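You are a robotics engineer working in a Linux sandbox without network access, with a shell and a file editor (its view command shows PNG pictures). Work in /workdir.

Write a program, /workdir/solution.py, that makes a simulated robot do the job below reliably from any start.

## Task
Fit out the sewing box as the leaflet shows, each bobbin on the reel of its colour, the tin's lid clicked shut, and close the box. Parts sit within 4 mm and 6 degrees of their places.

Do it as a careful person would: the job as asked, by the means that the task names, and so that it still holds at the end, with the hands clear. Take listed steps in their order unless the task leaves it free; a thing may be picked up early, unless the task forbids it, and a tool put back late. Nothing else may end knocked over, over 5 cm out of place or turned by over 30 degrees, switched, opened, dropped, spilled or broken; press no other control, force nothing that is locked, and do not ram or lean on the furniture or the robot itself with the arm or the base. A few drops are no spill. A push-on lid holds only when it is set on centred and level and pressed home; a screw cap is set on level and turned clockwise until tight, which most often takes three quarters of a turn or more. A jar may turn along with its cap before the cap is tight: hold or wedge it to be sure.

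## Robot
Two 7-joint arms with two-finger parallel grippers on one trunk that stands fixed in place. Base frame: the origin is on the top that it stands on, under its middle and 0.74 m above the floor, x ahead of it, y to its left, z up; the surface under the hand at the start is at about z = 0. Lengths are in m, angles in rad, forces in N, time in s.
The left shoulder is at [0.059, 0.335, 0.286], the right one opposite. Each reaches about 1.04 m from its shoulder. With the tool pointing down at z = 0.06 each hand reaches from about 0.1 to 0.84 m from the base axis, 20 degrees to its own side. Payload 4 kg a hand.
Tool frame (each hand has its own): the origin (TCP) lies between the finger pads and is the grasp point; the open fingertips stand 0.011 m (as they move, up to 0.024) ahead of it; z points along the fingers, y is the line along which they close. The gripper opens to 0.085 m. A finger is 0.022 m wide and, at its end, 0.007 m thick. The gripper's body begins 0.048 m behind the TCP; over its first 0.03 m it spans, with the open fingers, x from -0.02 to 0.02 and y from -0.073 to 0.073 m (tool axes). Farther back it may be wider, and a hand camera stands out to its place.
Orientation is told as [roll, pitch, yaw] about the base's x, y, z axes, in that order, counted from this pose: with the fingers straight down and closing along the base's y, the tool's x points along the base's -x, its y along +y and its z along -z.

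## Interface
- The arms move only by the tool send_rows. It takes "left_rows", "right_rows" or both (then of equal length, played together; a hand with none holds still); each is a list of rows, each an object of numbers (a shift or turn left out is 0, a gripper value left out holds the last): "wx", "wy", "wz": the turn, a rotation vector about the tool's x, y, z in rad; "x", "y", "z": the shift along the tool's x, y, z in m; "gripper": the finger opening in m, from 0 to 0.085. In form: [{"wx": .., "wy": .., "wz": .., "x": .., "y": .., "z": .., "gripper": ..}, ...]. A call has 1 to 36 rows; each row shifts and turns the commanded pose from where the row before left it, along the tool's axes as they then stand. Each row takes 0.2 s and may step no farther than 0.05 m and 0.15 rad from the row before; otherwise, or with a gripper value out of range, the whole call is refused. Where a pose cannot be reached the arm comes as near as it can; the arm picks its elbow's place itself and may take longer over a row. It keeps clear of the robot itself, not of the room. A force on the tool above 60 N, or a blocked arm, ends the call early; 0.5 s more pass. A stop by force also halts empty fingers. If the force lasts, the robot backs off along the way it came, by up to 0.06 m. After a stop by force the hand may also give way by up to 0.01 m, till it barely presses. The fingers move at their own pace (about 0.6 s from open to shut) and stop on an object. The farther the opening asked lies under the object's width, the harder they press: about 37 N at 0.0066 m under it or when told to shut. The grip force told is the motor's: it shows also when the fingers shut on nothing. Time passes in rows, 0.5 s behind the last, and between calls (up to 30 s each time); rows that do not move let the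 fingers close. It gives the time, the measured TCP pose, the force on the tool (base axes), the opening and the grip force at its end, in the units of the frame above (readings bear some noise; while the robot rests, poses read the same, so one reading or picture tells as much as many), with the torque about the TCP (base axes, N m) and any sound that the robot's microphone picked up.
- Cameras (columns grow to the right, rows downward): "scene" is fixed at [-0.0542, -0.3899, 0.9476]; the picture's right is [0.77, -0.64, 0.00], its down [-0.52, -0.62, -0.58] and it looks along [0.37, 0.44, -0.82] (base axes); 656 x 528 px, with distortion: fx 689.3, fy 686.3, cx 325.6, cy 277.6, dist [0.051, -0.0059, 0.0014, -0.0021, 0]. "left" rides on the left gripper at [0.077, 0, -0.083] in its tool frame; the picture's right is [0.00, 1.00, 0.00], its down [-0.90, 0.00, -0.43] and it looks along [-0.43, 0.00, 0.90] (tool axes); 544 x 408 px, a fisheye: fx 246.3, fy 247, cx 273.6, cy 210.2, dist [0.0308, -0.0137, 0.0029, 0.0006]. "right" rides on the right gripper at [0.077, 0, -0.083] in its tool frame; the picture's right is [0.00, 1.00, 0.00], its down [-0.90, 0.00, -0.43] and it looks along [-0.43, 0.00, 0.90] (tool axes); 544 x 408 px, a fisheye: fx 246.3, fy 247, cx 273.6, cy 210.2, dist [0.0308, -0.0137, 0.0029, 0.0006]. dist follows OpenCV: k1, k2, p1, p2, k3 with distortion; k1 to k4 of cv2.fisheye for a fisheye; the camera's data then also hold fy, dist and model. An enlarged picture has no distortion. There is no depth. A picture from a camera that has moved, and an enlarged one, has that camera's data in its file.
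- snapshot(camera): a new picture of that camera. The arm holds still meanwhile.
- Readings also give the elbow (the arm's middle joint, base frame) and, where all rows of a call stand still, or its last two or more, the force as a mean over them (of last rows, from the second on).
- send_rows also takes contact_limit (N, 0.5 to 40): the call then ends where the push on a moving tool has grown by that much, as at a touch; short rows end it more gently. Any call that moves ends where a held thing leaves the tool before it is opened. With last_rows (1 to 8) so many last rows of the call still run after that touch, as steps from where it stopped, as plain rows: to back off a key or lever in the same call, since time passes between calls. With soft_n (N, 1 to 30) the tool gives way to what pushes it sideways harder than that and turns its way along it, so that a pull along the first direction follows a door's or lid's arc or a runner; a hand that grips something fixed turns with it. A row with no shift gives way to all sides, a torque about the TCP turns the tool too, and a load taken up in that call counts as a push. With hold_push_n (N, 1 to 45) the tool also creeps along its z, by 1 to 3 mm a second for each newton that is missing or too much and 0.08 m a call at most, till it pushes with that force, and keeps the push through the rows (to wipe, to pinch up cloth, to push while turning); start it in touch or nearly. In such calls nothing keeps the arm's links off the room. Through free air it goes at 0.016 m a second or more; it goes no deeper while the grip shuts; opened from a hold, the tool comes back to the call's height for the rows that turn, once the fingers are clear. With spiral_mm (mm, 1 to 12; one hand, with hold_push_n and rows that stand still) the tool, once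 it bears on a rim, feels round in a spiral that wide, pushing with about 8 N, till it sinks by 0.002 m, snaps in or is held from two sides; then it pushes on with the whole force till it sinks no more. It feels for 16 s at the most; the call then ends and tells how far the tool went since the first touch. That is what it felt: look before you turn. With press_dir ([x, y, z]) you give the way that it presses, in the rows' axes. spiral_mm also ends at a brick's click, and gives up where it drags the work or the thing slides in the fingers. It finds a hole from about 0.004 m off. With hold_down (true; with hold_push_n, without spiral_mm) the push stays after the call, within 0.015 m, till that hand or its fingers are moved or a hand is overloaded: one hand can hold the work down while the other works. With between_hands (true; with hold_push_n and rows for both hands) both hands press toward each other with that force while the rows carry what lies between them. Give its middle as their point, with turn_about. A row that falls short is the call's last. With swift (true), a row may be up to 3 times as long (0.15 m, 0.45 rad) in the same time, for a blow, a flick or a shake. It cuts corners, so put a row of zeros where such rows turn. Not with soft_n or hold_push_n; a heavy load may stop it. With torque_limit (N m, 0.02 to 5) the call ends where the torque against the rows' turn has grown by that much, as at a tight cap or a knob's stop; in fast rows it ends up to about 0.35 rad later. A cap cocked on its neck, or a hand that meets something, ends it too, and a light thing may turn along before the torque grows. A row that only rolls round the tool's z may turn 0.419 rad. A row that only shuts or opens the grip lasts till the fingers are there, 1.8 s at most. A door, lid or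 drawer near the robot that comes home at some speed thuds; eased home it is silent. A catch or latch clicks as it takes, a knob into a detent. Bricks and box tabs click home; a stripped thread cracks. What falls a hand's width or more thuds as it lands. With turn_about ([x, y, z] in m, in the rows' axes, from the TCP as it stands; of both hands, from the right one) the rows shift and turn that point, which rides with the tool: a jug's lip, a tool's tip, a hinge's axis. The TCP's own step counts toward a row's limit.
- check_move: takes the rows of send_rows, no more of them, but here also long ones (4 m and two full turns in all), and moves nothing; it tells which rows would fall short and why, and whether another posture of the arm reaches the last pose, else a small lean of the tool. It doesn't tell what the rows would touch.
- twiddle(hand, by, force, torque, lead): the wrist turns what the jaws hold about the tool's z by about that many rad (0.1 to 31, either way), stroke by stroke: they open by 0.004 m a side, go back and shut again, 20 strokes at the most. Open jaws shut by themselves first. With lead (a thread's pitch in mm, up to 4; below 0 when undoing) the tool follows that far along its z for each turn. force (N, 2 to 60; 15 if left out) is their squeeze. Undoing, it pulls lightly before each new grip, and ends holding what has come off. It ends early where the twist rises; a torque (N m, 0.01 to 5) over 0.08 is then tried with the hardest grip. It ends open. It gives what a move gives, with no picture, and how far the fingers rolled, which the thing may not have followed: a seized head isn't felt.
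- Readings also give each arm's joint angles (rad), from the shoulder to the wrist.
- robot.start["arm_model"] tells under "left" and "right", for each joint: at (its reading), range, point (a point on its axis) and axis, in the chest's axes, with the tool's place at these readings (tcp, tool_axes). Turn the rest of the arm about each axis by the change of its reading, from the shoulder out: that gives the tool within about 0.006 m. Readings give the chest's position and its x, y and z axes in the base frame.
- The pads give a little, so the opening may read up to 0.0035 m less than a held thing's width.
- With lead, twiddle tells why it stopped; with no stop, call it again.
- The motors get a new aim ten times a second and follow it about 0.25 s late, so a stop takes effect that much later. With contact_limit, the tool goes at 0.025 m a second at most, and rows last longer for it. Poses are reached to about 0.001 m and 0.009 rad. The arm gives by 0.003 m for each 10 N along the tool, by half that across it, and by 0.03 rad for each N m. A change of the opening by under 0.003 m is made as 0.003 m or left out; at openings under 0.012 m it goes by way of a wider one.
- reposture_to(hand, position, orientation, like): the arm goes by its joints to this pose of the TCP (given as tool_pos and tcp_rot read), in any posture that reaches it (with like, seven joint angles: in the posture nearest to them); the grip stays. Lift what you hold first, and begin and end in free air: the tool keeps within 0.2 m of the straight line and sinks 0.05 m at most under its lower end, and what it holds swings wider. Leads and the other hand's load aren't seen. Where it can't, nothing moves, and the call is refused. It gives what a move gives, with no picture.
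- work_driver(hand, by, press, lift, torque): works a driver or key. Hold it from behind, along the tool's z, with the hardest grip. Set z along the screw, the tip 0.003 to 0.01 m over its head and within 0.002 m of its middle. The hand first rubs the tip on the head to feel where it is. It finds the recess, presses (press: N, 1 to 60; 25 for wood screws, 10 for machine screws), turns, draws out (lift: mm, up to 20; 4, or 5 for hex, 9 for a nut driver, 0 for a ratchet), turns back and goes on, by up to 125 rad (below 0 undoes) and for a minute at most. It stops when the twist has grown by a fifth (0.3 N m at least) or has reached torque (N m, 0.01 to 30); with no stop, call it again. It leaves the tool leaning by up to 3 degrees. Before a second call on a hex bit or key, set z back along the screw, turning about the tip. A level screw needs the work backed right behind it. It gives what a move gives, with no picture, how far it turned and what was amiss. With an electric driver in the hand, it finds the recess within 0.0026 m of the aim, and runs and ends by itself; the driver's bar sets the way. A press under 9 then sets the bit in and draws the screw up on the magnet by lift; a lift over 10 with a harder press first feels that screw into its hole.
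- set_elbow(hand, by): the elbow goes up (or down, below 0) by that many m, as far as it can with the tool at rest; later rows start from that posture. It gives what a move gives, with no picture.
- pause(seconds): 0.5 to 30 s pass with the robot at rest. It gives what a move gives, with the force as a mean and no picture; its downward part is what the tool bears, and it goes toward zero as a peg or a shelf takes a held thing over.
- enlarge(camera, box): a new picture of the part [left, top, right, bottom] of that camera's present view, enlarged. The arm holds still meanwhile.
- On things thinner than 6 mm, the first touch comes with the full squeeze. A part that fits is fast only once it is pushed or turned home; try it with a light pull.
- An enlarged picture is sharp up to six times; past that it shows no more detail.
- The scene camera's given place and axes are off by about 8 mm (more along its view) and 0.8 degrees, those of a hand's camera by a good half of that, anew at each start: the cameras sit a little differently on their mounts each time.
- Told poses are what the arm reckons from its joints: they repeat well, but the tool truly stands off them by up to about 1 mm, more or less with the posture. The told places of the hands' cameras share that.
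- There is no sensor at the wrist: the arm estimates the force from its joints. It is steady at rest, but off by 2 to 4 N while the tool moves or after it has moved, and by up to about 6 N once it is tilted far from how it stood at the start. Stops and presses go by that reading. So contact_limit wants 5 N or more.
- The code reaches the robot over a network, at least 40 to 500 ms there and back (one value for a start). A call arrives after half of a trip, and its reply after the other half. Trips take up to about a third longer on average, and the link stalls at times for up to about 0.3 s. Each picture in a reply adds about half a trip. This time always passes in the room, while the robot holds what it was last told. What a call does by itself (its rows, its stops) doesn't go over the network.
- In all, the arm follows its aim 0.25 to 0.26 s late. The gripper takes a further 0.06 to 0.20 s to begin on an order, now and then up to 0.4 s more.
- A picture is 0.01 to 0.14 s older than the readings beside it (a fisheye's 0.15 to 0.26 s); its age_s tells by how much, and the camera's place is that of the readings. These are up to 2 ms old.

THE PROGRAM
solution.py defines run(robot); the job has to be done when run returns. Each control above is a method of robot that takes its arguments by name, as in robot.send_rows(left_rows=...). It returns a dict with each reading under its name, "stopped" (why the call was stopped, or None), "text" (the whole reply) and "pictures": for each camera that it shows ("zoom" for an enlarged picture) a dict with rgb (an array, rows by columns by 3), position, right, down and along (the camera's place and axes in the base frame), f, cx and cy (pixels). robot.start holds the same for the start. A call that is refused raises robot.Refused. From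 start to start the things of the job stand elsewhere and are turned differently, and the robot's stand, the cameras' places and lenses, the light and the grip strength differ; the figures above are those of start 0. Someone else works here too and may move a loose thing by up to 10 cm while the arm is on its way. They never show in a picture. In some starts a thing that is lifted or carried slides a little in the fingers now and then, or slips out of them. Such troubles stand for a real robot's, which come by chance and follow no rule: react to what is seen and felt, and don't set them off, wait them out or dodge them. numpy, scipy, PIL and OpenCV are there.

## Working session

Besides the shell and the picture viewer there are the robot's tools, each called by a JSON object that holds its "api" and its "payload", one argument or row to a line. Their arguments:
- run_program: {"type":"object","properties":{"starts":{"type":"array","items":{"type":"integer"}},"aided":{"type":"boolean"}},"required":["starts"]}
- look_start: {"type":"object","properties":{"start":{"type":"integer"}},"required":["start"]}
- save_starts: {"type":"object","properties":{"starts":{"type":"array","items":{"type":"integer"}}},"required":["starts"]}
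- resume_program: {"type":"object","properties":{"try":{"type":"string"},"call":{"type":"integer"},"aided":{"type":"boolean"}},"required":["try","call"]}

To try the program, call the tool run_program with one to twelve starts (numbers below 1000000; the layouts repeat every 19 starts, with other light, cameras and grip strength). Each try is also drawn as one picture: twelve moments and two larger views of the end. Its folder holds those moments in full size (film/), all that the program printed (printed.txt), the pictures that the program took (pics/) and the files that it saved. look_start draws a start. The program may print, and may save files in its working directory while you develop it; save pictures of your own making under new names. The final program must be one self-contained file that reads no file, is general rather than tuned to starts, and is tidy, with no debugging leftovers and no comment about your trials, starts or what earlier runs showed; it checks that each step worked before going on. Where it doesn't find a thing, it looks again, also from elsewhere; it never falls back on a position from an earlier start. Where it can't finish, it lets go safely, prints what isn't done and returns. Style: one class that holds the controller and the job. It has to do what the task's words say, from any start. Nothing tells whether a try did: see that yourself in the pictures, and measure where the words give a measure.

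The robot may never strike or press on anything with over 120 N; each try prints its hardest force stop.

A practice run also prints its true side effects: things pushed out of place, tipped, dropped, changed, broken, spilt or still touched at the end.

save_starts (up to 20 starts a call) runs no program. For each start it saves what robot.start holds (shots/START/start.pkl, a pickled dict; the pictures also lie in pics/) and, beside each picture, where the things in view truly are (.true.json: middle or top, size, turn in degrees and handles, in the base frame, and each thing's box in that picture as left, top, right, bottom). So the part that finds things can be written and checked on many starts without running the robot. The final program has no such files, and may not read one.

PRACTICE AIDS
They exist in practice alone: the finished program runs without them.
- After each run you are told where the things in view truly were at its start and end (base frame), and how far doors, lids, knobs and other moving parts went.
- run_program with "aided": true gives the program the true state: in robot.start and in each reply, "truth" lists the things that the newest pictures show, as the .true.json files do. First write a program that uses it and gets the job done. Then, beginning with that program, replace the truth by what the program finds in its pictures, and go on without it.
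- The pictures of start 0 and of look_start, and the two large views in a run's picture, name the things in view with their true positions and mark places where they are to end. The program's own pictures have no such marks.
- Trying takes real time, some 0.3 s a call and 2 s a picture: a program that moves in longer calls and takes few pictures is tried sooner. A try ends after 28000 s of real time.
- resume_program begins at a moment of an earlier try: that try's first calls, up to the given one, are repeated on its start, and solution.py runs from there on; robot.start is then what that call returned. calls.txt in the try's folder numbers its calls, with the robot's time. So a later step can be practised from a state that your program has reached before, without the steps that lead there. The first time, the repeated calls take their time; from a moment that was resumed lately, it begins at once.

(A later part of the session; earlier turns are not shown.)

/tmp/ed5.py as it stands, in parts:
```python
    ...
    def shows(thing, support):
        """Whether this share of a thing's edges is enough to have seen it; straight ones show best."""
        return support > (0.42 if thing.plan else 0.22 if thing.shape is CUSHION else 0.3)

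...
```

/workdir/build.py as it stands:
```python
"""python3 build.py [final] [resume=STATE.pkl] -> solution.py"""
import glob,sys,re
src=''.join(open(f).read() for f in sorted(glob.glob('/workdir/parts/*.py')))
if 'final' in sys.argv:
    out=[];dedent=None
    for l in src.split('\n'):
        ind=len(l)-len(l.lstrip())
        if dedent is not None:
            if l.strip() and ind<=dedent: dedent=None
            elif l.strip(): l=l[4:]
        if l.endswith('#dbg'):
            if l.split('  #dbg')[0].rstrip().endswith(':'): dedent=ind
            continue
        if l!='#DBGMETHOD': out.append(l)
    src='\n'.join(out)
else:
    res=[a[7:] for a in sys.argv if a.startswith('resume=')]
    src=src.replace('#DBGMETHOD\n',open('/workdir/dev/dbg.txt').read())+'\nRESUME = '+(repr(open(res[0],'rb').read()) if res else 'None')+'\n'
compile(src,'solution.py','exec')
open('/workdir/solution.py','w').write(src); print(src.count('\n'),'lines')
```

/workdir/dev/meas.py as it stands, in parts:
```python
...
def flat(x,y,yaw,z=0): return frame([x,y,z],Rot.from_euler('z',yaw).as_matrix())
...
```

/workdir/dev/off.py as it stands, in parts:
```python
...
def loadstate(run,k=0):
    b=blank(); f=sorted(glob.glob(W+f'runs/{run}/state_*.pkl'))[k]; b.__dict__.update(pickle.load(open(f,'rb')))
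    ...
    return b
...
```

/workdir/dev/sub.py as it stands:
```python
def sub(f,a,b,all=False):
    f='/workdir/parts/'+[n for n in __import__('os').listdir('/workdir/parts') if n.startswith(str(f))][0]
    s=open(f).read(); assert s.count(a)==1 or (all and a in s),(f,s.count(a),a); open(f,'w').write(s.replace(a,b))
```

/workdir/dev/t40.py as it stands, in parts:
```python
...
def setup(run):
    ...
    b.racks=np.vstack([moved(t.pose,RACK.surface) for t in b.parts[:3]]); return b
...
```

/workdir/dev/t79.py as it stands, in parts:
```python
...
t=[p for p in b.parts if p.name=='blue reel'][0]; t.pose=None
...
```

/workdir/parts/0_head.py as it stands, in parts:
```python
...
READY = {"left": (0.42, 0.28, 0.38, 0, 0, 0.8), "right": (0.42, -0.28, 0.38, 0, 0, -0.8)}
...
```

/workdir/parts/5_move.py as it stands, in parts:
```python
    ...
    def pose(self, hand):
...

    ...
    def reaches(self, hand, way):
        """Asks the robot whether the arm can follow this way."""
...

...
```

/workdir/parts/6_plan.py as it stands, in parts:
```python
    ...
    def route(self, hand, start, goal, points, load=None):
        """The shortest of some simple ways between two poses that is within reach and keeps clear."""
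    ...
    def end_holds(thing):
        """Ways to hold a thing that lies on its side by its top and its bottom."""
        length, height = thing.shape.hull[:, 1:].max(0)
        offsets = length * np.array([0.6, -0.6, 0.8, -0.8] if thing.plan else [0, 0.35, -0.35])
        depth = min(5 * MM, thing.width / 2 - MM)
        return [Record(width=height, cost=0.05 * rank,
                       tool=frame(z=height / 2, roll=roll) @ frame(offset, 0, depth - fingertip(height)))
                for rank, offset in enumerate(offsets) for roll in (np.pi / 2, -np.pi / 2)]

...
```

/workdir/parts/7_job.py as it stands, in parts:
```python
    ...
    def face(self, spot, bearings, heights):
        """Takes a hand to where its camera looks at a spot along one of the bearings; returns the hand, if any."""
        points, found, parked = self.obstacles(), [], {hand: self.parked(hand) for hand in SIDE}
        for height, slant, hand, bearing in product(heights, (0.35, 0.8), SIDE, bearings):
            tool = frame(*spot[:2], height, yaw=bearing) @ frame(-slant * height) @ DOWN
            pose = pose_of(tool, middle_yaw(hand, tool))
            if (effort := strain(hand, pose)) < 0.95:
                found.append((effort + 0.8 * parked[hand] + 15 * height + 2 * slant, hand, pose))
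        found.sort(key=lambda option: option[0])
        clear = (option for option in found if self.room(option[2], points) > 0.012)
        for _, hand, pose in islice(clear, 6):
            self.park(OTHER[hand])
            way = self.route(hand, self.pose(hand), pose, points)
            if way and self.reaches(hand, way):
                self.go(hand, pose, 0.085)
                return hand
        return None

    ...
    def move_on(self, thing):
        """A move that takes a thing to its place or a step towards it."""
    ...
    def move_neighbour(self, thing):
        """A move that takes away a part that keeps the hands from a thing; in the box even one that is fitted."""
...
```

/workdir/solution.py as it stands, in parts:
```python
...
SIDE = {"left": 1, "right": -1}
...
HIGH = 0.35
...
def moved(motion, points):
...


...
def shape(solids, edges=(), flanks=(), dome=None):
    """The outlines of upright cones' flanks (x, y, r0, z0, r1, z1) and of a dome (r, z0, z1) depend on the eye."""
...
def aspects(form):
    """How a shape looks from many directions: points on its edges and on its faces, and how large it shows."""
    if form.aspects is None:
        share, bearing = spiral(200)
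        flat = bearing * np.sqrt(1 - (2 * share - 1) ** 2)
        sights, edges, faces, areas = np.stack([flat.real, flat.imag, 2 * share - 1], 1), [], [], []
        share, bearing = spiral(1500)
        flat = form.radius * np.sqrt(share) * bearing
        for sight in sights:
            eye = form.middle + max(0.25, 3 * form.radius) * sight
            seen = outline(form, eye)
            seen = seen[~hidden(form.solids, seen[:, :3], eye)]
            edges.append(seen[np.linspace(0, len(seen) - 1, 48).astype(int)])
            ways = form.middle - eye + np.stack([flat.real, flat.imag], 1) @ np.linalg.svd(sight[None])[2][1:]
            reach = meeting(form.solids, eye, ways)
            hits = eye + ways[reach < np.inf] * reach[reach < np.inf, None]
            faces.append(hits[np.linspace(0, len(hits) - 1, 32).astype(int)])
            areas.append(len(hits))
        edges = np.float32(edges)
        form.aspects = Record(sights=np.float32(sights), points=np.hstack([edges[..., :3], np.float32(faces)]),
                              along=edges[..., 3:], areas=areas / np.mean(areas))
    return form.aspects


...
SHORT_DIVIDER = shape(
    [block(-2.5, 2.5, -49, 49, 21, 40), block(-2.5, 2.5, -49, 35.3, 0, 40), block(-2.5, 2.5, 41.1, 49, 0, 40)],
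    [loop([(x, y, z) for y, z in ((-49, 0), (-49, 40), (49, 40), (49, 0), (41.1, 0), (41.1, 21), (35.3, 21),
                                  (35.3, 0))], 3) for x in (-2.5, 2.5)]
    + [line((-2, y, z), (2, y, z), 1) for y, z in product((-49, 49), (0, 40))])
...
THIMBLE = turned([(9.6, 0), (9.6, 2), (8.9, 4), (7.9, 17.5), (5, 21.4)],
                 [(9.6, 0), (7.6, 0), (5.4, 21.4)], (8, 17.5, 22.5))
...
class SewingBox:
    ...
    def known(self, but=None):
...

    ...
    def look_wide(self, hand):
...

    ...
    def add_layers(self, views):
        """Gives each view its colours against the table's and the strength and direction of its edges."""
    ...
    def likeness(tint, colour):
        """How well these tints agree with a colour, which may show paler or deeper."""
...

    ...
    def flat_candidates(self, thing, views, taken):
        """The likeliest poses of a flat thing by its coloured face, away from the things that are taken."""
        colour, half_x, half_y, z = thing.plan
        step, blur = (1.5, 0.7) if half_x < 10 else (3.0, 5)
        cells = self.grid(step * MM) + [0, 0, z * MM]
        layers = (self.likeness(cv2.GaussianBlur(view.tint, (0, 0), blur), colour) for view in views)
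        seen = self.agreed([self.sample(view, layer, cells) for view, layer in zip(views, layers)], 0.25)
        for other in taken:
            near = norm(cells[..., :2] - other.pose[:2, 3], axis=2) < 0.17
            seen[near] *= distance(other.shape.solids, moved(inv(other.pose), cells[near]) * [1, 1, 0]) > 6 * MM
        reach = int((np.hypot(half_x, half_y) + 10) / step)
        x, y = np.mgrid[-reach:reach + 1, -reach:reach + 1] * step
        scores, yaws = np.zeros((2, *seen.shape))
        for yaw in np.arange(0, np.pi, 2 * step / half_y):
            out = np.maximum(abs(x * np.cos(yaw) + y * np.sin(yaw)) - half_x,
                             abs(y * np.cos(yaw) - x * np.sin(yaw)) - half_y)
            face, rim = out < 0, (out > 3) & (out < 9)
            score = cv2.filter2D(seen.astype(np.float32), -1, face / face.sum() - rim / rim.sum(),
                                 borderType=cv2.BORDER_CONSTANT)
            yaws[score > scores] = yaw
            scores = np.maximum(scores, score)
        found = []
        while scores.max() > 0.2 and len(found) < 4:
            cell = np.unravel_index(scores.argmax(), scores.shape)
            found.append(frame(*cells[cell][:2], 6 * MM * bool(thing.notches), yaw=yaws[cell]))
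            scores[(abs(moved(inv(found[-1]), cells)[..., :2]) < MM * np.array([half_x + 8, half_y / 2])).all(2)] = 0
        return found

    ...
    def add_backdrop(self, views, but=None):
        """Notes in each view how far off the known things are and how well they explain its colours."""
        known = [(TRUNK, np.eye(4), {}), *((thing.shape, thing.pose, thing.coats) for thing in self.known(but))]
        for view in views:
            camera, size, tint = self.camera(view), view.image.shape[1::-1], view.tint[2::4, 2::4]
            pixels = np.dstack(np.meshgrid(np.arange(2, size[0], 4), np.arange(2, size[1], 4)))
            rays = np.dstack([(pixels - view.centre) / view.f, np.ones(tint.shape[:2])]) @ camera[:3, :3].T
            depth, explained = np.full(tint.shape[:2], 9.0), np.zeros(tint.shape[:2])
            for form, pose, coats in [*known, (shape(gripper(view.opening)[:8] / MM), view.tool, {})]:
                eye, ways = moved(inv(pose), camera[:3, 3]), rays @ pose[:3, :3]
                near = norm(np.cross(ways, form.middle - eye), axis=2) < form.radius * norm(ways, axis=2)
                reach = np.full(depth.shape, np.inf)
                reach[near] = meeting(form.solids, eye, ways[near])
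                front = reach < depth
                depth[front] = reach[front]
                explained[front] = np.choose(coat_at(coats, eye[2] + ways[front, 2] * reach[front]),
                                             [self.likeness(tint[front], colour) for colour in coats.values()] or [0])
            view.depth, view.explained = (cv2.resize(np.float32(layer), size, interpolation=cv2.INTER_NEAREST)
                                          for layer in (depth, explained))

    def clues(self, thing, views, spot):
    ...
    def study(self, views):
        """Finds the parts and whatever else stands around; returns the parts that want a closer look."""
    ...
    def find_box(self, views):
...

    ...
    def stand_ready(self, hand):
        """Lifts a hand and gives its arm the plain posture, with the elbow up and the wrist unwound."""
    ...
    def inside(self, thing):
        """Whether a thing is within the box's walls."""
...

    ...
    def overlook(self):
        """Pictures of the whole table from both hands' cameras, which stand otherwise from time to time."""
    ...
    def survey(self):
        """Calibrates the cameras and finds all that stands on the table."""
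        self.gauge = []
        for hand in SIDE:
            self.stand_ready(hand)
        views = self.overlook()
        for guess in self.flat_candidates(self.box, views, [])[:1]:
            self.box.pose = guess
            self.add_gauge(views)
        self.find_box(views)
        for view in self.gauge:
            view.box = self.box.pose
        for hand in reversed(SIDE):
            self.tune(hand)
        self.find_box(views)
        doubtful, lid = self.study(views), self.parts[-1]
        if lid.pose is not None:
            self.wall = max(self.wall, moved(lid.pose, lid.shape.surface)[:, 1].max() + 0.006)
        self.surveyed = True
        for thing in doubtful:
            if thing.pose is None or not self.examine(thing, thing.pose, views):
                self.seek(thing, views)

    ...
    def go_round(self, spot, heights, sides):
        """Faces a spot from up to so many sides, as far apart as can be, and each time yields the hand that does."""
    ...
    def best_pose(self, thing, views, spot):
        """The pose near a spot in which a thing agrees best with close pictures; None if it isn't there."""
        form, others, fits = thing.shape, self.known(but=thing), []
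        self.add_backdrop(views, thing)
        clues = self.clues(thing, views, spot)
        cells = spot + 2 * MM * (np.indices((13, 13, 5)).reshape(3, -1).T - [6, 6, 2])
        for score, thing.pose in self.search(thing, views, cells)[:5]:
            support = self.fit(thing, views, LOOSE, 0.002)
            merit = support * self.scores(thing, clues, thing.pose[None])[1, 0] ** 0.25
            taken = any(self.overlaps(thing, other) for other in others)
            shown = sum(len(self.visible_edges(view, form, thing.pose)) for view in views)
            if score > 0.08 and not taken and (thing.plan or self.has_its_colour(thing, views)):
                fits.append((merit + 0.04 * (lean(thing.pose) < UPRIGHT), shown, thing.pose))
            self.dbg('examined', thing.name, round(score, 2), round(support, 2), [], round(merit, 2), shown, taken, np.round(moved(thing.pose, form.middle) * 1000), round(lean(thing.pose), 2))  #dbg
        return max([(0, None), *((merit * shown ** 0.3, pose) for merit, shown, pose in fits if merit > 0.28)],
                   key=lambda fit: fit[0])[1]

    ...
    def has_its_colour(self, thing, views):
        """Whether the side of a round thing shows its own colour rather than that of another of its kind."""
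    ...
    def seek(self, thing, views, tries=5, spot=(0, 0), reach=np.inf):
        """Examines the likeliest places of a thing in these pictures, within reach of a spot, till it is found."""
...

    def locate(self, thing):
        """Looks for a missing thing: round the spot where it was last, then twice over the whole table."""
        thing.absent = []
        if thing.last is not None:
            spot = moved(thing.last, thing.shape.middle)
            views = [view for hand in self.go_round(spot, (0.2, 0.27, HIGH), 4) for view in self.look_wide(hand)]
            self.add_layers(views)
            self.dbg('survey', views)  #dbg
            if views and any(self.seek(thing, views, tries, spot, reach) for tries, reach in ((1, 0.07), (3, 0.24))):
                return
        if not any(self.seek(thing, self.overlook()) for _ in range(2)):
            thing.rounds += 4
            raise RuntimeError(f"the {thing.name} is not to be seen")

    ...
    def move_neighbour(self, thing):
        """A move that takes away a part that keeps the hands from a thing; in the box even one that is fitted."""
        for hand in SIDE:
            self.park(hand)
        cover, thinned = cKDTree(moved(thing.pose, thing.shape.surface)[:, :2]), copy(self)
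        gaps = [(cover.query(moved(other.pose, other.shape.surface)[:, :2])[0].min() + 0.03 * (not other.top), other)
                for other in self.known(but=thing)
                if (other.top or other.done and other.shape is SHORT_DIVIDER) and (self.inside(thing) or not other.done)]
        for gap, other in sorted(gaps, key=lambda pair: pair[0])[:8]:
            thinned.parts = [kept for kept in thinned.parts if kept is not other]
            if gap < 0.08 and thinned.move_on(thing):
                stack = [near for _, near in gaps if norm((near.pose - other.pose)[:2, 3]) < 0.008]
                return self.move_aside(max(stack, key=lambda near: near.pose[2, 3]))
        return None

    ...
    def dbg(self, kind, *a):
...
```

```bash
cd /workdir && python3 - <<'E'
exec(open('dev/sub.py').read())
sub(7,"""            if score > 0.08 and not taken and (thing.plan or self.has_its_colour(thing, views)):
""","""            plain = score > (0.055 if support > 0.53 else 0.1)
            if plain and not taken and (thing.plan or self.has_its_colour(thing, views)):
""")
sub(7,"""        self.gauge = []
        for hand in SIDE:
            self.stand_ready(hand)
""","""        self.gauge = []
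        for hand in SIDE:
            self.stand_ready(hand)
""")
sub(7,"""        self.find_box(views)
        doubtful, lid = self.study(views), self.parts[-1]
""","""        self.gauge.clear()
        self.find_box(views)
        doubtful, lid = self.study(views), self.parts[-1]
""")
sub(7,'''    def locate(self, thing):
        """Looks for a missing thing: round the spot where it was last, then twice over the whole table."""
        thing.absent = []
        if thing.last is not None:
            spot = moved(thing.last, thing.shape.middle)
            views = [view for hand in self.go_round(spot, (0.2, 0.27, HIGH), 4) for view in self.look_wide(hand)]
            self.add_layers(views)
            self.dbg('survey', views)  #dbg
            if views and any(self.seek(thing, views, tries, spot, reach) for tries, reach in ((1, 0.07), (3, 0.24))):
                return
        if not any(self.seek(thing, self.overlook()) for _ in range(2)):
''','''    def seek_near(self, thing, spot):
        """Looks round a spot from up to four sides; returns whether the thing is found there."""
        views = [view for hand in self.go_round(spot, (0.2, 0.27, HIGH), 4) for view in self.look_wide(hand)]
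        self.add_layers(views)
        self.dbg('survey', views)  #dbg
        return views and any(self.seek(thing, views, tries, spot, reach) for tries, reach in ((1, 0.07), (3, 0.24)))

    def locate(self, thing):
        """Looks for a missing thing: round the spot where it was last, then twice over the whole table."""
        thing.absent = []
        if thing.last is not None and self.seek_near(thing, moved(thing.last, thing.shape.middle)):
            return
        if not any(self.seek(thing, self.overlook()) for _ in range(2)):
''')
sub(4,"""            view.depth, view.explained = (cv2.resize(np.float32(layer), size, interpolation=cv2.INTER_NEAREST)
                                          for layer in (depth, explained))
""","""            view.depth, view.explained = (np.float16(cv2.resize(layer, size, interpolation=cv2.INTER_NEAREST))
                                          for layer in (depth, explained))
""")
sub(4,"""        found = []
        mirroring = thing.shape is THIMBLE and thing.last is not None and norm((thing.last - self.box.pose)[:2, 3]) < 0.15
        for view in views:
            colours = np.dstack([self.likeness(view.tint, colour) for colour in thing.coats.values()])
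            if mirroring:
""","""        found, by_box = [], thing.last is not None and norm((thing.last - self.box.pose)[:2, 3]) < 0.15
        for view in views:
            colours = np.dstack([self.likeness(view.tint, colour) for colour in thing.coats.values()])
            if thing.shape is THIMBLE and by_box:
""") if False else None
E
python3 build.py final && awk 'length>120{print FILENAME": "FNR": "length}' solution.py; python3 -m pyflakes solution.py 2>&1 | head; sed -n '/areas/p' solution.py
```

```text
1847 lines
solution.py: 717: 122
solution.py: 1710: 121
python3.13: No module named pyflakes
        sights, edges, faces, areas = np.stack([flat.real, flat.imag, 2 * share - 1], 1), [], [], []
            areas.append(len(hits))
                              along=edges[..., 3:], areas=areas / np.mean(areas))
```

```bash
cd /workdir && grep -n "areas" parts/*.py | cut -c1-140; python3 - <<'E'
exec(open('dev/sub.py').read())
sub(0,"""        sights, edges, faces, areas = np.stack([flat.real, flat.imag, 2 * share - 1], 1), [], [], []
""","""        sights, edges, faces = np.stack([flat.real, flat.imag, 2 * share - 1], 1), [], []
""")
sub(0,"""            areas.append(len(hits))
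""","")
sub(0,"""along=edges[..., 3:], areas=areas / np.mean(areas))""","""along=edges[..., 3:])""")
sub(0,"points on its edges and on its faces, and how large it shows.","points on its edges and on its faces.")
sub(4,"""        found = []
        mirroring = thing.shape is THIMBLE and thing.last is not None and norm((thing.last - self.box.pose)[:2, 3]) < 0.15
""","""        found = []
        mirroring = (thing.shape is THIMBLE and thing.last is not None
                     and norm((thing.last - self.box.pose)[:2, 3]) < 0.15)
""")
sub(7,"""        gaps = [(cover.query(moved(other.pose, other.shape.surface)[:, :2])[0].min() + 0.03 * (not other.top), other)
                for other in self.known(but=thing)
                if (other.top or other.done and other.shape is SHORT_DIVIDER) and (self.inside(thing) or not other.done)]
""","""        loose = [other for other in self.known(but=thing) if other.top or other.done and other.shape is SHORT_DIVIDER]
        gaps = [(cover.query(moved(other.pose, other.shape.surface)[:, :2])[0].min() + 0.03 * (not other.top), other)
                for other in loose if self.inside(thing) or not other.done]
""")
E
python3 build.py final && awk 'length>120{print FILENAME": "FNR": "length}' solution.py
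cat > dev/unused.py <<'E'
import ast,re,collections
s=open('/workdir/solution.py').read(); t=ast.parse(s)
names=collections.Counter(re.findall(r'[A-Za-z_]\w*',s))
for n in ast.walk(t):
    if isinstance(n,(ast.FunctionDef,ast.ClassDef)):
        if names[n.name]<2: print('unused def',n.name)
        if isinstance(n,ast.FunctionDef):
            st={x.id for x in ast.walk(n) if isinstance(x,ast.Name) and isinstance(x.ctx,ast.Store)}|{a.arg for a in n.args.args}
            ld={x.id for x in ast.walk(n) if isinstance(x,ast.Name) and isinstance(x.ctx,ast.Load)}
            for v in st-ld-{'_'}: print('unused local',n.name,v)
for n in t.body:
    for x in ast.walk(n) if isinstance(n,ast.Assign) else ():
        if isinstance(x,ast.Name) and isinstance(x.ctx,ast.Store) and names[x.id]<2: print('unused global',x.id)
    if isinstance(n,(ast.Import,ast.ImportFrom)):
        for a in n.names:
            if names[a.asname or a.name]<2: print('unused import',a.name)
attrs={x.attr for x in ast.walk(t) if isinstance(x,ast.Attribute) and isinstance(x.ctx,ast.Load)}
for x in ast.walk(t):
    if isinstance(x,ast.Call) and getattr(x.func,'id','')=='Record':
        for k in x.keywords:
            if k.arg and k.arg not in attrs: print('unused field',k.arg)
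E
python3 dev/unused.py; python3 dev/t79.py
```

```text
parts/0_head.py:239:        sights, edges, faces, areas = np.stack([flat.real, flat.imag, 2 * share - 1], 1), [], [], []
parts/0_head.py:251:            areas.append(len(hits))
parts/0_head.py:254:                              along=edges[..., 3:], areas=areas / np.mean(areas))
1847 lines
unused def __init__
unused local lose self
start 83 MB peak 83 now 0 s
(544, 544, 3) float32
images 180 MB peak 180 now 0 s
layers 370 MB peak 356 now 1 s
{'image': (dtype('float32'), 3551), 'jpg': (dtype('uint8'), 118), 'tint': (dtype('float32'), 3551), 'slant': (dtype('complex64'), 2367)}
searched 667 MB peak 578 now 13 s
end 667 MB peak 578 now 13 s
```

```bash
cd /workdir && cat res.py; grep -E "^===" runs/031_start7/log.txt | tail -12; grep -E "^===" runs/031_start4/log.txt | tail -6
```

```text
"""python3 res.py RUN [index|name]: lists states, or builds a resume solution and prints the call number"""
import sys,glob,re,subprocess
run=glob.glob(f'/workdir/runs/{sys.argv[1]}*')[0]
calls=open(run+'/calls.txt').read().split('\n')
S=sorted(glob.glob(run+'/state_*.pkl'))
log=open(run+'/log.txt',errors='ignore').read()
names={float(t):n for n,t in re.findall(r'=== (.*) t=([\d.]+)',log)}
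def call(t):
    best=None
    for c in calls:
        m=re.match(r'\s*(\d+)\D+?([\d.]+) ?s',c)
        if m and float(m[2])<=t+0.051 and ('send_rows' in c or 'reposture' in c): best=int(m[1])
    return best
for i,f in enumerate(S):
    t=float(f[-11:-4]); n=names.get(t,'?')
    if len(sys.argv)<3: print(i,t,n,call(t))
    elif sys.argv[2]==str(i) or sys.argv[2]==n:
        subprocess.run(['python3','/workdir/build.py','resume='+f]); print(run.split('/')[-1],'call',call(t),n); break
=== green reel t=509.8 real=540
=== blue reel t=543.7 real=572
=== purple reel t=578.1 real=604
=== red bobbin t=612.4 real=637
=== yellow bobbin t=653.5 real=671
=== green bobbin t=682.3 real=705
=== blue bobbin t=728.3 real=746
=== blue bobbin t=762.4 real=770
=== blue bobbin t=1357.9 real=1533
=== blue bobbin t=2288.2 real=2246
=== blue bobbin t=3126.2 real=2827
=== end t=3924.4 real=3367
=== purple reel t=737.4 real=745
=== red bobbin t=782.5 real=782
=== yellow bobbin t=811.8 real=808
=== yellow bobbin t=837.8 real=829
=== yellow bobbin t=1608.2 real=1468
=== end t=2276.6 real=2005
```

```bash
cd /workdir && cp -r parts bak/parts_2230 && python3 res.py 031_start7 | tail -6; cat > dev/mon.sh <<'E'
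while true; do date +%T | tr '\n' ' '; free -m | awk 'NR==2{printf "avail %s | ",$7}'; ps -eo rss,comm --sort=-rss | awk 'NR>1&&$1>60000{printf "%d:%s ",$1/1024,$2}'; echo; sleep 20; done
E
nohup bash dev/mon.sh > /tmp/mon.txt 2>&1 &
sleep 1; cat /tmp/mon.txt
```

```text
12 728.3 blue bobbin 427
13 762.4 blue bobbin 445
14 1357.9 blue bobbin 655
15 2288.2 blue bobbin 1043
16 3126.2 blue bobbin 1399
17 3924.4 end 1750
22:26:50 avail 3616 | 
```

```bash
cd /workdir && python3 res.py 031_start7 13
```

```text
1941 lines
031_start7 call 445 blue bobbin
```

{"api": "resume_program", "payload": {
  "try": "031_start7",
  "call": 445
}}

```text
start 7: the program ran to its end; ended at 4201 s after 1552 calls; force stops 0; side effects: none; picture: runs/032_start7/film.png
truly, at the start (base frame, m): sewing box middle [0.315, 0.198, 0.018], turned -82.0 degrees; long divider middle [0.496, 0.454, 0.026], turned -81.0 degrees; short divider middle [0.463, 0.449, 0.026], turned -81.0 degrees; short divider middle [0.429, 0.443, 0.026], turned -81.0 degrees; peg rail middle [0.338, -0.103, 0.034], turned -88.0 degrees; cotton reel middle [0.437, -0.126, 0.022], turned -10.0 degrees; full bobbin middle [0.399, -0.065, 0.006], turned 104.0 degrees; cotton reel middle [0.164, 0.25, 0.022], turned 126.0 degrees; full bobbin middle [0.194, 0.0, 0.006], turned 162.0 degrees; cotton reel middle [0.474, -0.051, 0.022], turned 160.0 degrees; full bobbin middle [0.171, 0.089, 0.006], turned -89.0 degrees; cotton reel middle [0.09, -0.04, 0.022], turned -125.0 degrees; full bobbin middle [0.147, -0.011, 0.006], turned -146.0 degrees; cotton reel middle [0.102, 0.223, 0.022], turned 107.0 degrees; full bobbin middle [0.461, 0.19, 0.006], turned -28.0 degrees; felt pincushion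 middle [0.472, 0.072, 0.018], turned -51.0 degrees
truly, at the end (base frame, m): sewing box middle [0.315, 0.198, 0.018], turned -82.0 degrees; long divider middle [0.322, 0.199, 0.028], turned -82.0 degrees; short divider middle [0.289, 0.154, 0.028], turned 8.0 degrees; short divider middle [0.279, 0.234, 0.028], turned 8.0 degrees; peg rail middle [0.363, 0.206, 0.042], turned -83.0 degrees; cotton reel middle [0.351, 0.294, 0.038], turned -2.0 degrees; full bobbin middle [0.352, 0.295, 0.066], turned 112.0 degrees; cotton reel middle [0.357, 0.251, 0.038], turned 164.0 degrees; full bobbin middle [0.357, 0.25, 0.066], turned 170.0 degrees; cotton reel middle [0.362, 0.205, 0.038], turned 153.0 degrees; full bobbin middle [0.363, 0.206, 0.066], turned -80.0 degrees; cotton reel middle [0.368, 0.16, 0.038], turned -148.0 degrees; full bobbin middle [0.345, 0.137, 0.026], turned 23.0 degrees; cotton reel middle [0.373, 0.116, 0.038], turned 39.0 degrees; full bobbin middle [0.461, 0.19, 0.006], turned -28.0 degrees; felt pincushion middle [0.472, 0.072, 0.018], turned -51.0 degrees
At 913 s: the blue bobbin lies where it can't be gripped
At 1701 s: the right hand has no clear way
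At 2481 s: the blue bobbin is not to be seen
At 2623 s: the blue bobbin lies where it can't be gripped
At 3408 s: the blue bobbin is not to be seen
At 4190 s: the right hand has no clear way
Not in place: blue bobbin, purple bobbin, needle case, thimble, pincushion, button tin, tin lid, box lid
```

```bash
cd /workdir; awk '{print $3, $5, $6, $7}' /tmp/mon.txt | sort -n | head -3; grep -vE "^   \[|check|fit#|votes" runs/032_start7/log.txt | cut -c1-150 | head -90
```

```text
3063 613:python3.13  
3064 590:python3.13  
3070 615:python3.13  
=== blue bobbin t=762.4 real=0
  survey0 8 views
  guess blue bobbin 0.22 [363. 206.  67.] 0.03
  survey1 3 views
  examined blue bobbin 0.17 0.58 [] 0.35 264 True [362. 207.  66.] 0.03
  examined blue bobbin 0.12 0.58 [] 0.33 188 True [362. 207.  66.] 3.13
  examined blue bobbin 0.04 0.39 [] 0.18 184 False [358. 207.  72.] 2.11
  examined blue bobbin 0.04 0.41 [] 0.2 236 True [363. 207.  69.] 1.13
  examined blue bobbin 0.04 0.33 [] 0.18 259 False [371. 217.  83.] 0.33
  guess blue bobbin 0.2 [458. 190.   8.] 0.22
  survey2 3 views
  examined blue bobbin 0.16 0.67 [] 0.38 259 True [460. 191.   5.] 0.03
  examined blue bobbin 0.12 0.62 [] 0.37 194 True [460. 191.   6.] 3.11
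  examined blue bobbin 0.04 0.32 [] 0.17 181 True [462. 194.  11.] 1.99
  examined blue bobbin 0.04 0.21 [] 0.11 214 False [457. 187.  12.] 1.3
  examined blue bobbin 0.03 0.24 [] 0.12 266 True [457. 191.  11.] 1.1
  guess blue bobbin 0.15 [350. 295.  69.] 0.17
  survey3 3 views
  examined blue bobbin 0.12 0.62 [] 0.31 263 True [352. 295.  65.] 0.05
  examined blue bobbin 0.09 0.58 [] 0.3 190 True [352. 295.  65.] 3.11
  examined blue bobbin 0.04 0.39 [] 0.18 188 False [355. 296.  71.] 2.09
  examined blue bobbin 0.03 0.36 [] 0.15 220 False [350. 292.  70.] 1.96
  examined blue bobbin 0.03 0.32 [] 0.16 234 False [356. 297.  74.] 1.62
  guess blue bobbin 0.12 [345. 139.  30.] 1.35
  survey4 3 views
  examined blue bobbin 0.07 0.57 [] 0.36 217 False [345. 137.  26.] 1.52
  examined blue bobbin 0.05 0.48 [] 0.3 213 False [344. 129.  15.] 1.8
  examined blue bobbin 0.05 0.41 [] 0.25 183 False [345. 143.  31.] 2.13
  examined blue bobbin 0.04 0.38 [] 0.24 260 False [345. 129.  16.] 0.9
  examined blue bobbin 0.04 0.44 [] 0.22 181 True [349. 120.  10.] 2.16
  TROUBLE the blue bobbin lies where it can't be gripped 
=== blue bobbin t=913.2 real=169
  survey5 8 views
  guess blue bobbin 0.22 [362. 206.  67.] 0.16
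  survey6 3 views
  examined blue bobbin 0.18 0.61 [] 0.39 264 True [363. 207.  66.] 0.03
  examined blue bobbin 0.14 0.6 [] 0.37 188 True [363. 207.  66.] 3.14
  examined blue bobbin 0.04 0.33 [] 0.16 197 False [360. 204.  71.] 1.99
  examined blue bobbin 0.04 0.35 [] 0.18 236 True [363. 207.  67.] 1.08
  examined blue bobbin 0.04 0.35 [] 0.18 236 True [363. 206.  66.] 1.09
  guess blue bobbin 0.19 [461. 192.   6.] 0.0
  survey7 3 views
  examined blue bobbin 0.15 0.63 [] 0.36 259 True [461. 191.   5.] 0.02
  examined blue bobbin 0.11 0.66 [] 0.39 193 True [461. 191.   5.] 3.12
  examined blue bobbin 0.04 0.31 [] 0.18 182 False [464. 191.  11.] 1.99
  examined blue bobbin 0.03 0.27 [] 0.14 182 True [459. 188.  11.] 2.02
  examined blue bobbin 0.03 0.26 [] 0.13 206 False [463. 194.  12.] 1.81
  guess blue bobbin 0.11 [346. 137.  30.] 1.42
  survey8 3 views
  examined blue bobbin 0.05 0.49 [] 0.31 250 False [344. 139.  27.] 1.16
  examined blue bobbin 0.05 0.39 [] 0.24 241 False [345. 132.  19.] 1.61
  examined blue bobbin 0.04 0.47 [] 0.28 196 False [345. 142.  30.] 2.14
  examined blue bobbin 0.04 0.4 [] 0.24 237 False [345. 147.  37.] 1.24
  examined blue bobbin 0.04 0.48 [] 0.29 261 False [345. 132.  18.] 0.94
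  guess blue bobbin 0.09 [558. 227.  63.] 1.91
  survey9 3 views
  examined blue bobbin 0.06 0.46 [] 0.25 207 False [572. 225.  55.] 2.16
  examined blue bobbin 0.06 0.4 [] 0.21 272 False [561. 227.  69.] 0.86
  examined blue bobbin 0.06 0.43 [] 0.21 241 False [552. 242.  11.] 1.18
  examined blue bobbin 0.05 0.43 [] 0.23 176 False [562. 228.  68.] 2.25
  examined blue bobbin 0.05 0.47 [] 0.24 236 False [551. 250.  15.] 1.8
  survey10 26 views
  guess blue bobbin 0.11 [ 125. -481.   21.] 1.73
  survey11 3 views
  examined blue bobbin 0.05 0.35 [] 0.24 194 False [ 117. -483.   11.] 2.06
  examined blue bobbin 0.04 0.33 [] 0.21 240 False [ 134. -482.   11.] 0.45
  examined blue bobbin 0.04 0.36 [] 0.26 192 False [ 120. -494.   11.] 1.82
  examined blue bobbin 0.04 0.38 [] 0.25 180 False [ 139. -484.   16.] 2.09
  examined blue bobbin 0.04 0.33 [] 0.23 268 False [ 117. -483.   11.] 1.08
  guess blue bobbin 0.11 [ 111. -442.    7.] 0.02
  survey12 3 views
  examined blue bobbin 0.04 0.33 [] 0.22 242 False [ 119. -428.   10.] 1.18
  examined blue bobbin 0.04 0.26 [] 0.17 236 False [ 107. -434.   10.] 1.18
  examined blue bobbin 0.03 0.32 [] 0.21 181 False [ 119. -439.   13.] 2.11
  examined blue bobbin 0.03 0.25 [] 0.17 225 False [ 107. -435.   12.] 1.94
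  examined blue bobbin 0.03 0.32 [] 0.22 267 False [ 117. -439.   12.] 1.01
  guess blue bobbin 0.1 [  94. -455.   11.] 1.13
  survey13 3 views
  examined blue bobbin 0.06 0.35 [] 0.24 233 False [  89. -468.   12.] 1.21
  examined blue bobbin 0.06 0.35 [] 0.25 187 False [  89. -467.   11.] 1.95
  examined blue bobbin 0.05 0.33 [] 0.22 268 False [  92. -461.   14.] 1.2
  examined blue bobbin 0.04 0.24 [] 0.17 224 False [  88. -481.   11.] 1.87
  examined blue bobbin 0.04 0.3 [] 0.2 231 False [  91. -458.   11.] 1.87
  guess blue bobbin 0.09 [ 133. -422.   11.] 0.72
  survey14 3 views
  examined blue bobbin 0.06 0.32 [] 0.22 254 False [ 146. -435.   12.] 1.26
  examined blue bobbin 0.06 0.35 [] 0.24 207 False [ 150. -436.   12.] 1.92
  examined blue bobbin 0.05 0.31 [] 0.22 218 False [ 142. -433.   13.] 1.89
  examined blue bobbin 0.04 0.29 [] 0.19 234 False [ 141. -433.   15.] 1.25
  examined blue bobbin 0.03 0.25 [] 0.17 213 False [ 134. -429.   13.] 1.85
```

View /workdir/runs/032_start7/film.png

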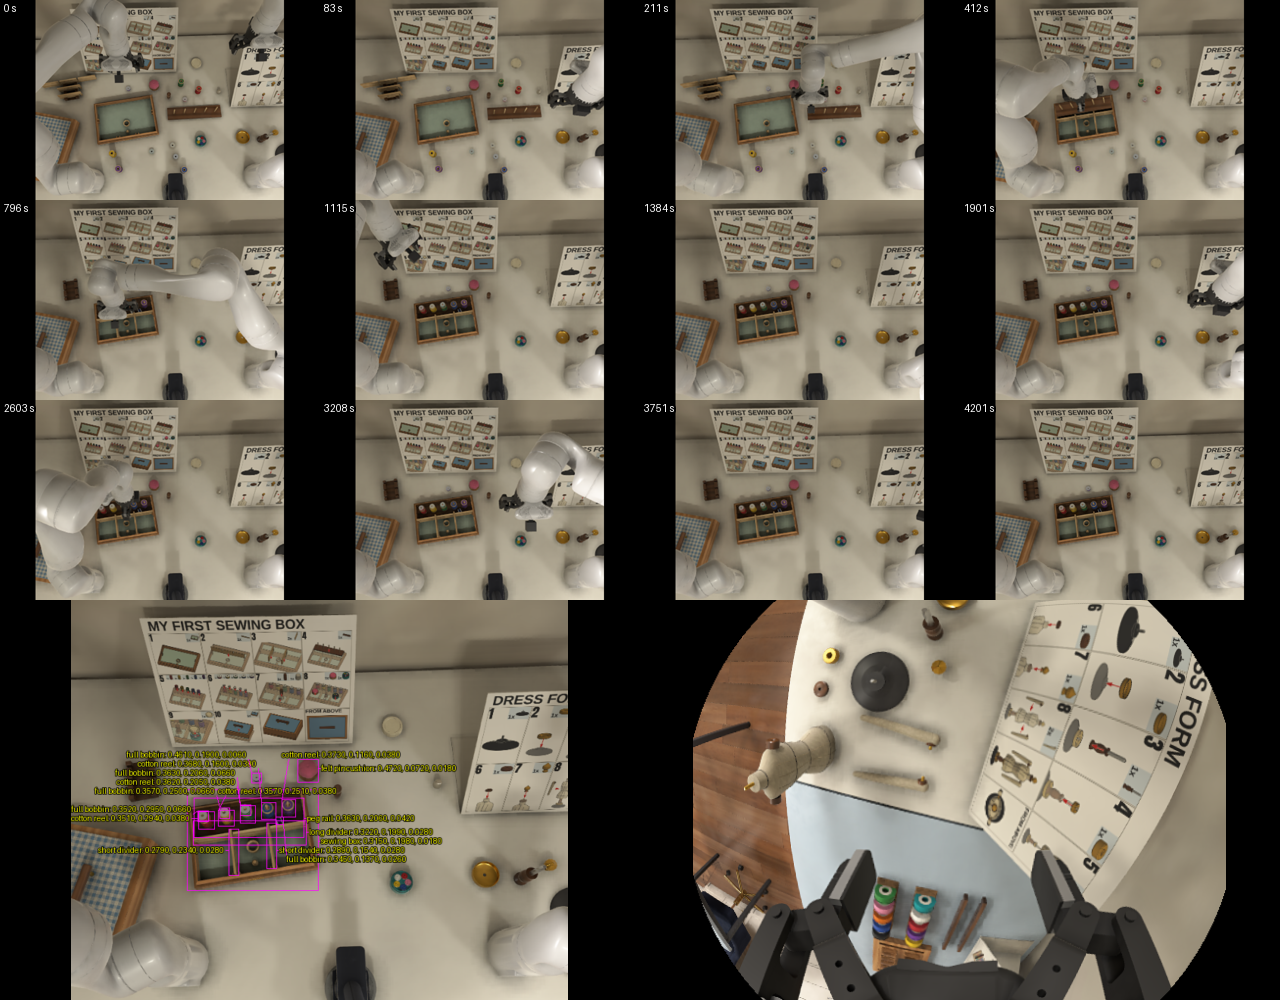

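```bash
cd /workdir && grep -B7 -A5 "no clear way" runs/032_start7/log.txt | cut -c1-170 | head -32; cat dev/t75.py
```

```text
  check right ok
   [1683.3] r 24  [ 0.0546 -0.5108  0.1603 -0.     -0.003  -4.7122] F [2.2, 1.4, 2.9] w 0.0852 J [-0.9 -0.1  0.6  0.1]  
  check right ok
  check right ok
   [1688.2] r 18  [-0.1042 -0.3623  0.2308 -0.003   0.001  -6.8082] F [-0.7, 1.7, 1.4] w 0.0852 J [-1.9 -0.4  0.7  0.3]  
   [1689.8] r 5  [-0.1046 -0.3624  0.3793 -0.005   0.003  -6.8052] F [-0.4, 0.9, 3.4] w 0.0852 J [-1.9 -0.5  0.5  0.2]  
   [1700.7] r reposture  [ 0.4195 -0.2802  0.3791  0.      0.002  -0.803 ] F [0.8, -0.9, 2.4] w 0.0852 J [-0.   0.1 -0.2  0. ]  
  TROUBLE the right hand has no clear way 
   [1703.5] r 2  [ 0.4197 -0.2802  0.3799  0.      0.002  -0.803 ] F [0.7, -0.9, 2.6] w 0.0852 J [-0.   0.1 -0.2  0. ]  
   [1705.5] r 7  [ 0.4197 -0.28    0.4601  0.002   0.002  -0.803 ] F [0.8, 3.7, 2.0] w 0.0852 J [-0.   0.1 -0.2  0. ]  
   [1706.5] r 2  [ 0.4197 -0.2801  0.4599  0.      0.002  -0.803 ] F [0.8, 3.6, 2.0] w 0.0852 J [-0.   0.1 -0.2  0. ]  
   [1708.1] r reposture  [ 0.4203 -0.2801  0.3796  0.      0.002  -0.803 ] F [0.8, 1.4, 2.8] w 0.0852 J [-0.   0.1 -0.2  0. ]  
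=== blue bobbin t=1708.1 real=737
--
  check right ok
   [4172.6] r 24  [ 0.0526 -0.5086  0.1598  0.002  -0.003  -4.7142] F [2.5, 0.2, 1.6] w 0.0852 J [-0.9 -0.1  0.7  0.1]  
  check right ok
  check right ok
   [4177.6] r 19  [-0.1065 -0.361   0.2299  0.     -0.003  -6.8082] F [2.1, -0.5, 1.3] w 0.0852 J [-1.8 -0.4  0.8  0.3]  
   [4179.3] r 5  [-0.1065 -0.3613  0.3792 -0.002  -0.002  -6.8082] F [-0.3, 2.5, -0.1] w 0.0852 J [-1.9 -0.5  0.5  0.2]  
   [4190.1] r reposture  [ 0.4206 -0.28    0.3796 -0.      0.005  -0.804 ] F [0.2, -0.2, 1.1] w 0.0852 J [-0.   0.1 -0.2  0. ]  
  TROUBLE the right hand has no clear way 
   [4192.7] r 2  [ 0.4205 -0.2801  0.3796  0.      0.005  -0.806 ] F [0.3, -0.2, 1.1] w 0.0852 J [-0.   0.1 -0.2  0. ]  
   [4194.8] r 7  [ 0.4196 -0.2799  0.4602  0.      0.     -0.801 ] F [0.2, -0.8, -0.9] w 0.0852 J [-0.   0.1 -0.2  0. ]  
   [4195.8] r 2  [ 0.4196 -0.28    0.4601  0.      0.     -0.801 ] F [0.2, -0.7, -0.9] w 0.0852 J [-0.   0.1 -0.2  0. ]  
   [4197.4] r reposture  [ 0.4199 -0.2799  0.3797 -0.002   0.     -0.801 ] F [0.1, 0.2, 3.2] w 0.0852 J [-0.   0.1 -0.2  0. ]  
  check right ok
# in-box rescue, played through with ideal moves
exec(open('/workdir/dev/t63.py').read().rsplit('if __name__',1)[0])
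N=int(sys.argv[3]); b=setup(sys.argv[2]); b.parked=lambda h:True; b.wall=getattr(b,'wall',0.7)
b.travel=b.move=b.feel=b.send=lambda *a,**k:None; b.rows=lambda *a:None; b.aimed=b.cur
for t in b.parts:
    if t.name in sys.argv[4].split(','):
        ok=0
        for k in range(N):
            keep=[(p,p.pose,p.done) for p in b.parts]; t.tried=[]
            t.pose=inbox(b,t,k%4>0 if 'bobbin' not in t.name and 'lid' not in t.name else k%4==0,b.home(t)[:2,3],0.035); t0=time.time(); log=[]
            if t.pose is None: continue
            b.settle(t); l=inv(b.box.pose)@t.pose
            for _ in range(6):
                m=b.move_on(t) or b.move_neighbour(t)
                if m:
                    log.append(m[0].name.replace(' ','')[:9]+f':{m[1].cost:.0f}')
                    if m[0] is t: ok+=1; break
                    m[0].pose=m[1].target; m[0].done=False
                else:
                    n=len(t.tried); p=t.pose
                    try: b.drag(t)
                    except RuntimeError: pass
                    if len(t.tried)==n: log.append('STUCK'); break
                    cover=moved(p,t.shape.surface); top=cover[(cover[:,2]-0.5*norm((cover-moved(p,t.shape.middle))[:,:2],axis=1)).argmax()]
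                    d=t.tried[-1][:2]-top[:2]; log.append(f'drag{norm(d)*1000:.0f}'); others=[o for o in b.known(t) if o is b.box or o.done]
                    t.pose=p
                    for s in np.linspace(0,1,11):
                        q=frame(*s*d)@p
                        if all(distance(o.shape.solids,moved(inv(o.pose)@q,t.shape.surface)).min()>-0.0003 for o in others): t.pose=q
                        else: break
            print(t.name,moved(l,t.shape.middle)*1000//1,l[:3,2].round(1),*log,f'{time.time()-t0:.0f}s',flush=True)
            for p,q,d in keep: p.pose,p.done=q,d
        print('TOTAL',t.name,ok,'of',N,flush=True)
    t.pose=b.home(t); t.done=True
```

```bash
cd /workdir && cat dev/t63.py | head -40; ls runs/032_start7/state*
```

```text
# share of in-box resting poses from which a dropped part can be taken
exec(open('/workdir/dev/t40.py').read().split("if __name__")[0])
import itertools
def inbox(b,t,lying,spot,sig):
    others=[o for o in b.known(t) if o is b.box or o.done]
    for _ in range(4000):
        xy=spot+rng.normal(0,sig,2); q=moved(inv(b.box.pose),np.r_[xy,0])
        if abs(q[0])>0.078 or abs(q[1])>0.118: continue
        p=grounded(t.shape,frame(*xy,yaw=rng.uniform(0,6.3))@frame(pitch=np.pi/2*lying)@frame(*-t.shape.middle))
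        p=frame(z=(14.8 if q[0]>0.012 else 8.4)*MM)@p
        pts=moved(p,t.shape.surface)
        if all(distance(o.shape.solids,moved(inv(o.pose),pts)).min()>-0.0001 for o in others) and b.clearance(t.shape.solids,p,np.vstack([moved(o.pose,o.shape.surface) for o in others]))>-0.0005: return p
if __name__=='__main__':
  N=int(sys.argv[3]); out=[]
  b=setup(sys.argv[2]); b.parked=lambda h:True; b.wall=getattr(b,'wall',0.7)
  for t in b.parts:
    if t.name in sys.argv[4].split(','):
        for k in range(N):
            t.pose=inbox(b,t,k%4>0,b.home(t)[:2,3],0.03); t0=time.time()
            if t.pose is None: print(t.name,'no pose'); continue
            b.settle(t); m=b.move_on(t) or b.move_neighbour(t); l=inv(b.box.pose)@t.pose
            print(t.name,moved(l,t.shape.middle)*1000//1,'axis',l[:3,2],m and (m[0].name,m[2].__name__,m[1].hand[0],round(m[1].cost,1),round(m[1].width*1000)),f'{time.time()-t0:.0f}s',flush=True)
    t.pose=b.home(t); t.done=True
runs/032_start7/state_00762.4.pkl
runs/032_start7/state_00913.2.pkl
runs/032_start7/state_01708.1.pkl
runs/032_start7/state_02500.9.pkl
runs/032_start7/state_02623.0.pkl
runs/032_start7/state_03418.1.pkl
runs/032_start7/state_04200.9.pkl
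```

```bash
cd /workdir && python3 - <<'E'
exec(open('dev/sub.py').read())
sub(7,"""            way = self.route(hand, self.pose(hand), pose, points)
            if way and self.reaches(hand, way):
""","""            way = self.route(hand, np.array(READY[hand]), pose, points) and self.route(hand, self.pose(hand), pose, points)
            if way and self.reaches(hand, way):
""".replace("""            way = self.route(hand, np.array(READY[hand]), pose, points) and self.route(hand, self.pose(hand), pose, points)
            if way and self.reaches(hand, way):
""","""            way, fresh_way = (self.route(hand, np.array(start), pose, points) for start in (self.pose(hand), READY[hand]))
            if way and fresh_way and self.reaches(hand, way):
"""))
sub(7,"""            way, fresh_way = (self.route(hand, np.array(start), pose, points) for start in (self.pose(hand), READY[hand]))
            if way and fresh_way and self.reaches(hand, way):
""","""            ways = [self.route(hand, np.array(start), pose, points) for start in (self.pose(hand), READY[hand])]
            if all(ways) and self.reaches(hand, ways[0]):
""")
E
head -20 dev/t40.py; cat > dev/t81.py <<'E'
exec(open('/workdir/dev/t40.py').read().split("if __name__")[0])
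b=setup('031_start7'); s=loadstate('032_start7',1); b.box,b.parts=s.box,s.parts; b.parked=lambda h:True
t=[p for p in b.parts if p.name=='blue bobbin'][0]; t.pose=t.last; l=inv(b.box.pose)@t.pose
print(moved(l,t.shape.middle)*1000,l[:3,2]); t0=time.time()
m=b.move_on(t) or b.move_neighbour(t); print(m and (m[0].name,m[1].cost),time.time()-t0)
for p in b.parts:
    if p.done and p.top: p.pose=None
m=b.move_on(t); print('bare',m and (m[0].name,m[1].cost,m[1].pick,m[1].width),time.time()-t0)
E
python3 dev/t81.py
```

```text
exec(open('/workdir/dev/off.py').read())
np.set_printoptions(suppress=True,linewidth=200,precision=2)
rng=np.random.default_rng(int(sys.argv[1]))
def setup(run):
    b=loadstate(run,0); b.cur={h:np.array(PARK[h]) for h in SIDE}; b.pose=lambda h:b.cur[h]; b.tool=lambda h:tool_at(b.cur[h]); b.reaches=lambda h,w:True; b.park=lambda h:None; b.dbg=lambda k,*a:None
    b.racks=np.vstack([moved(t.pose,RACK.surface) for t in b.parts[:3]]); return b
def dropped(b,t,pitch):
    pts=b.obstacles(t); p0=t.pose
    for _ in range(300):
        xy=moved(p0,t.shape.middle)[:2]+rng.normal(0,0.05,2)
        p=grounded(t.shape,frame(*xy,yaw=(heading(p0)+rng.normal(0,0.4)) if t.plan else rng.uniform(0,6.3))@frame(pitch=pitch)@frame(*-t.shape.middle))
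        if b.clearance(t.shape.solids,p,pts)>0.0005 and distance(b.box.shape.solids,moved(inv(b.box.pose),np.array([[*xy,0.004]])))[0]>0 and xy[0]>-0.05: return p
if __name__=='__main__':
  for run in sys.argv[2:]:
    b=setup(run)
    for t in b.parts[:3]:
        p0=t.pose
        for k in range(3):
            t.pose=p0; t.pose=dropped(b,t,rng.choice([-1,1])*np.pi/2); t0=time.time(); b.held=None; b.cur={h:np.array(PARK[h]) for h in SIDE}
            if t.pose is None: continueTraceback (most recent call last):
  File "/workdir/dev/t81.py", line 1, in <module>
    exec(open('/workdir/dev/t40.py').read().split("if __name__")[0])
    ~~~~^^^^^^^^^^^^^^^^^^^^^^^^^^^^^^^^^^^^^^^^^^^^^^^^^^^^^^^^^^^^
  File "<string>", line 3, in <module>
IndexError: list index out of range
```

```bash
cd /workdir && python3 dev/t81.py 0
```

```text
[ 22.28 -65.82  26.16] [-0.22  0.97  0.06]
None 38.685975551605225
bare None 45.09341359138489
```

```bash
cd /workdir && python3 - <<'E'
exec(open('dev/sub.py').read())
sub(6,"else [0, 0.35, -0.35])","else [0, 0.35, -0.35, 0.7, -0.7])")
E
python3 dev/t81.py 0
```

```text
[ 22.28 -65.82  26.16] [-0.22  0.97  0.06]
None 39.248300075531006
bare None 45.75870132446289
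```

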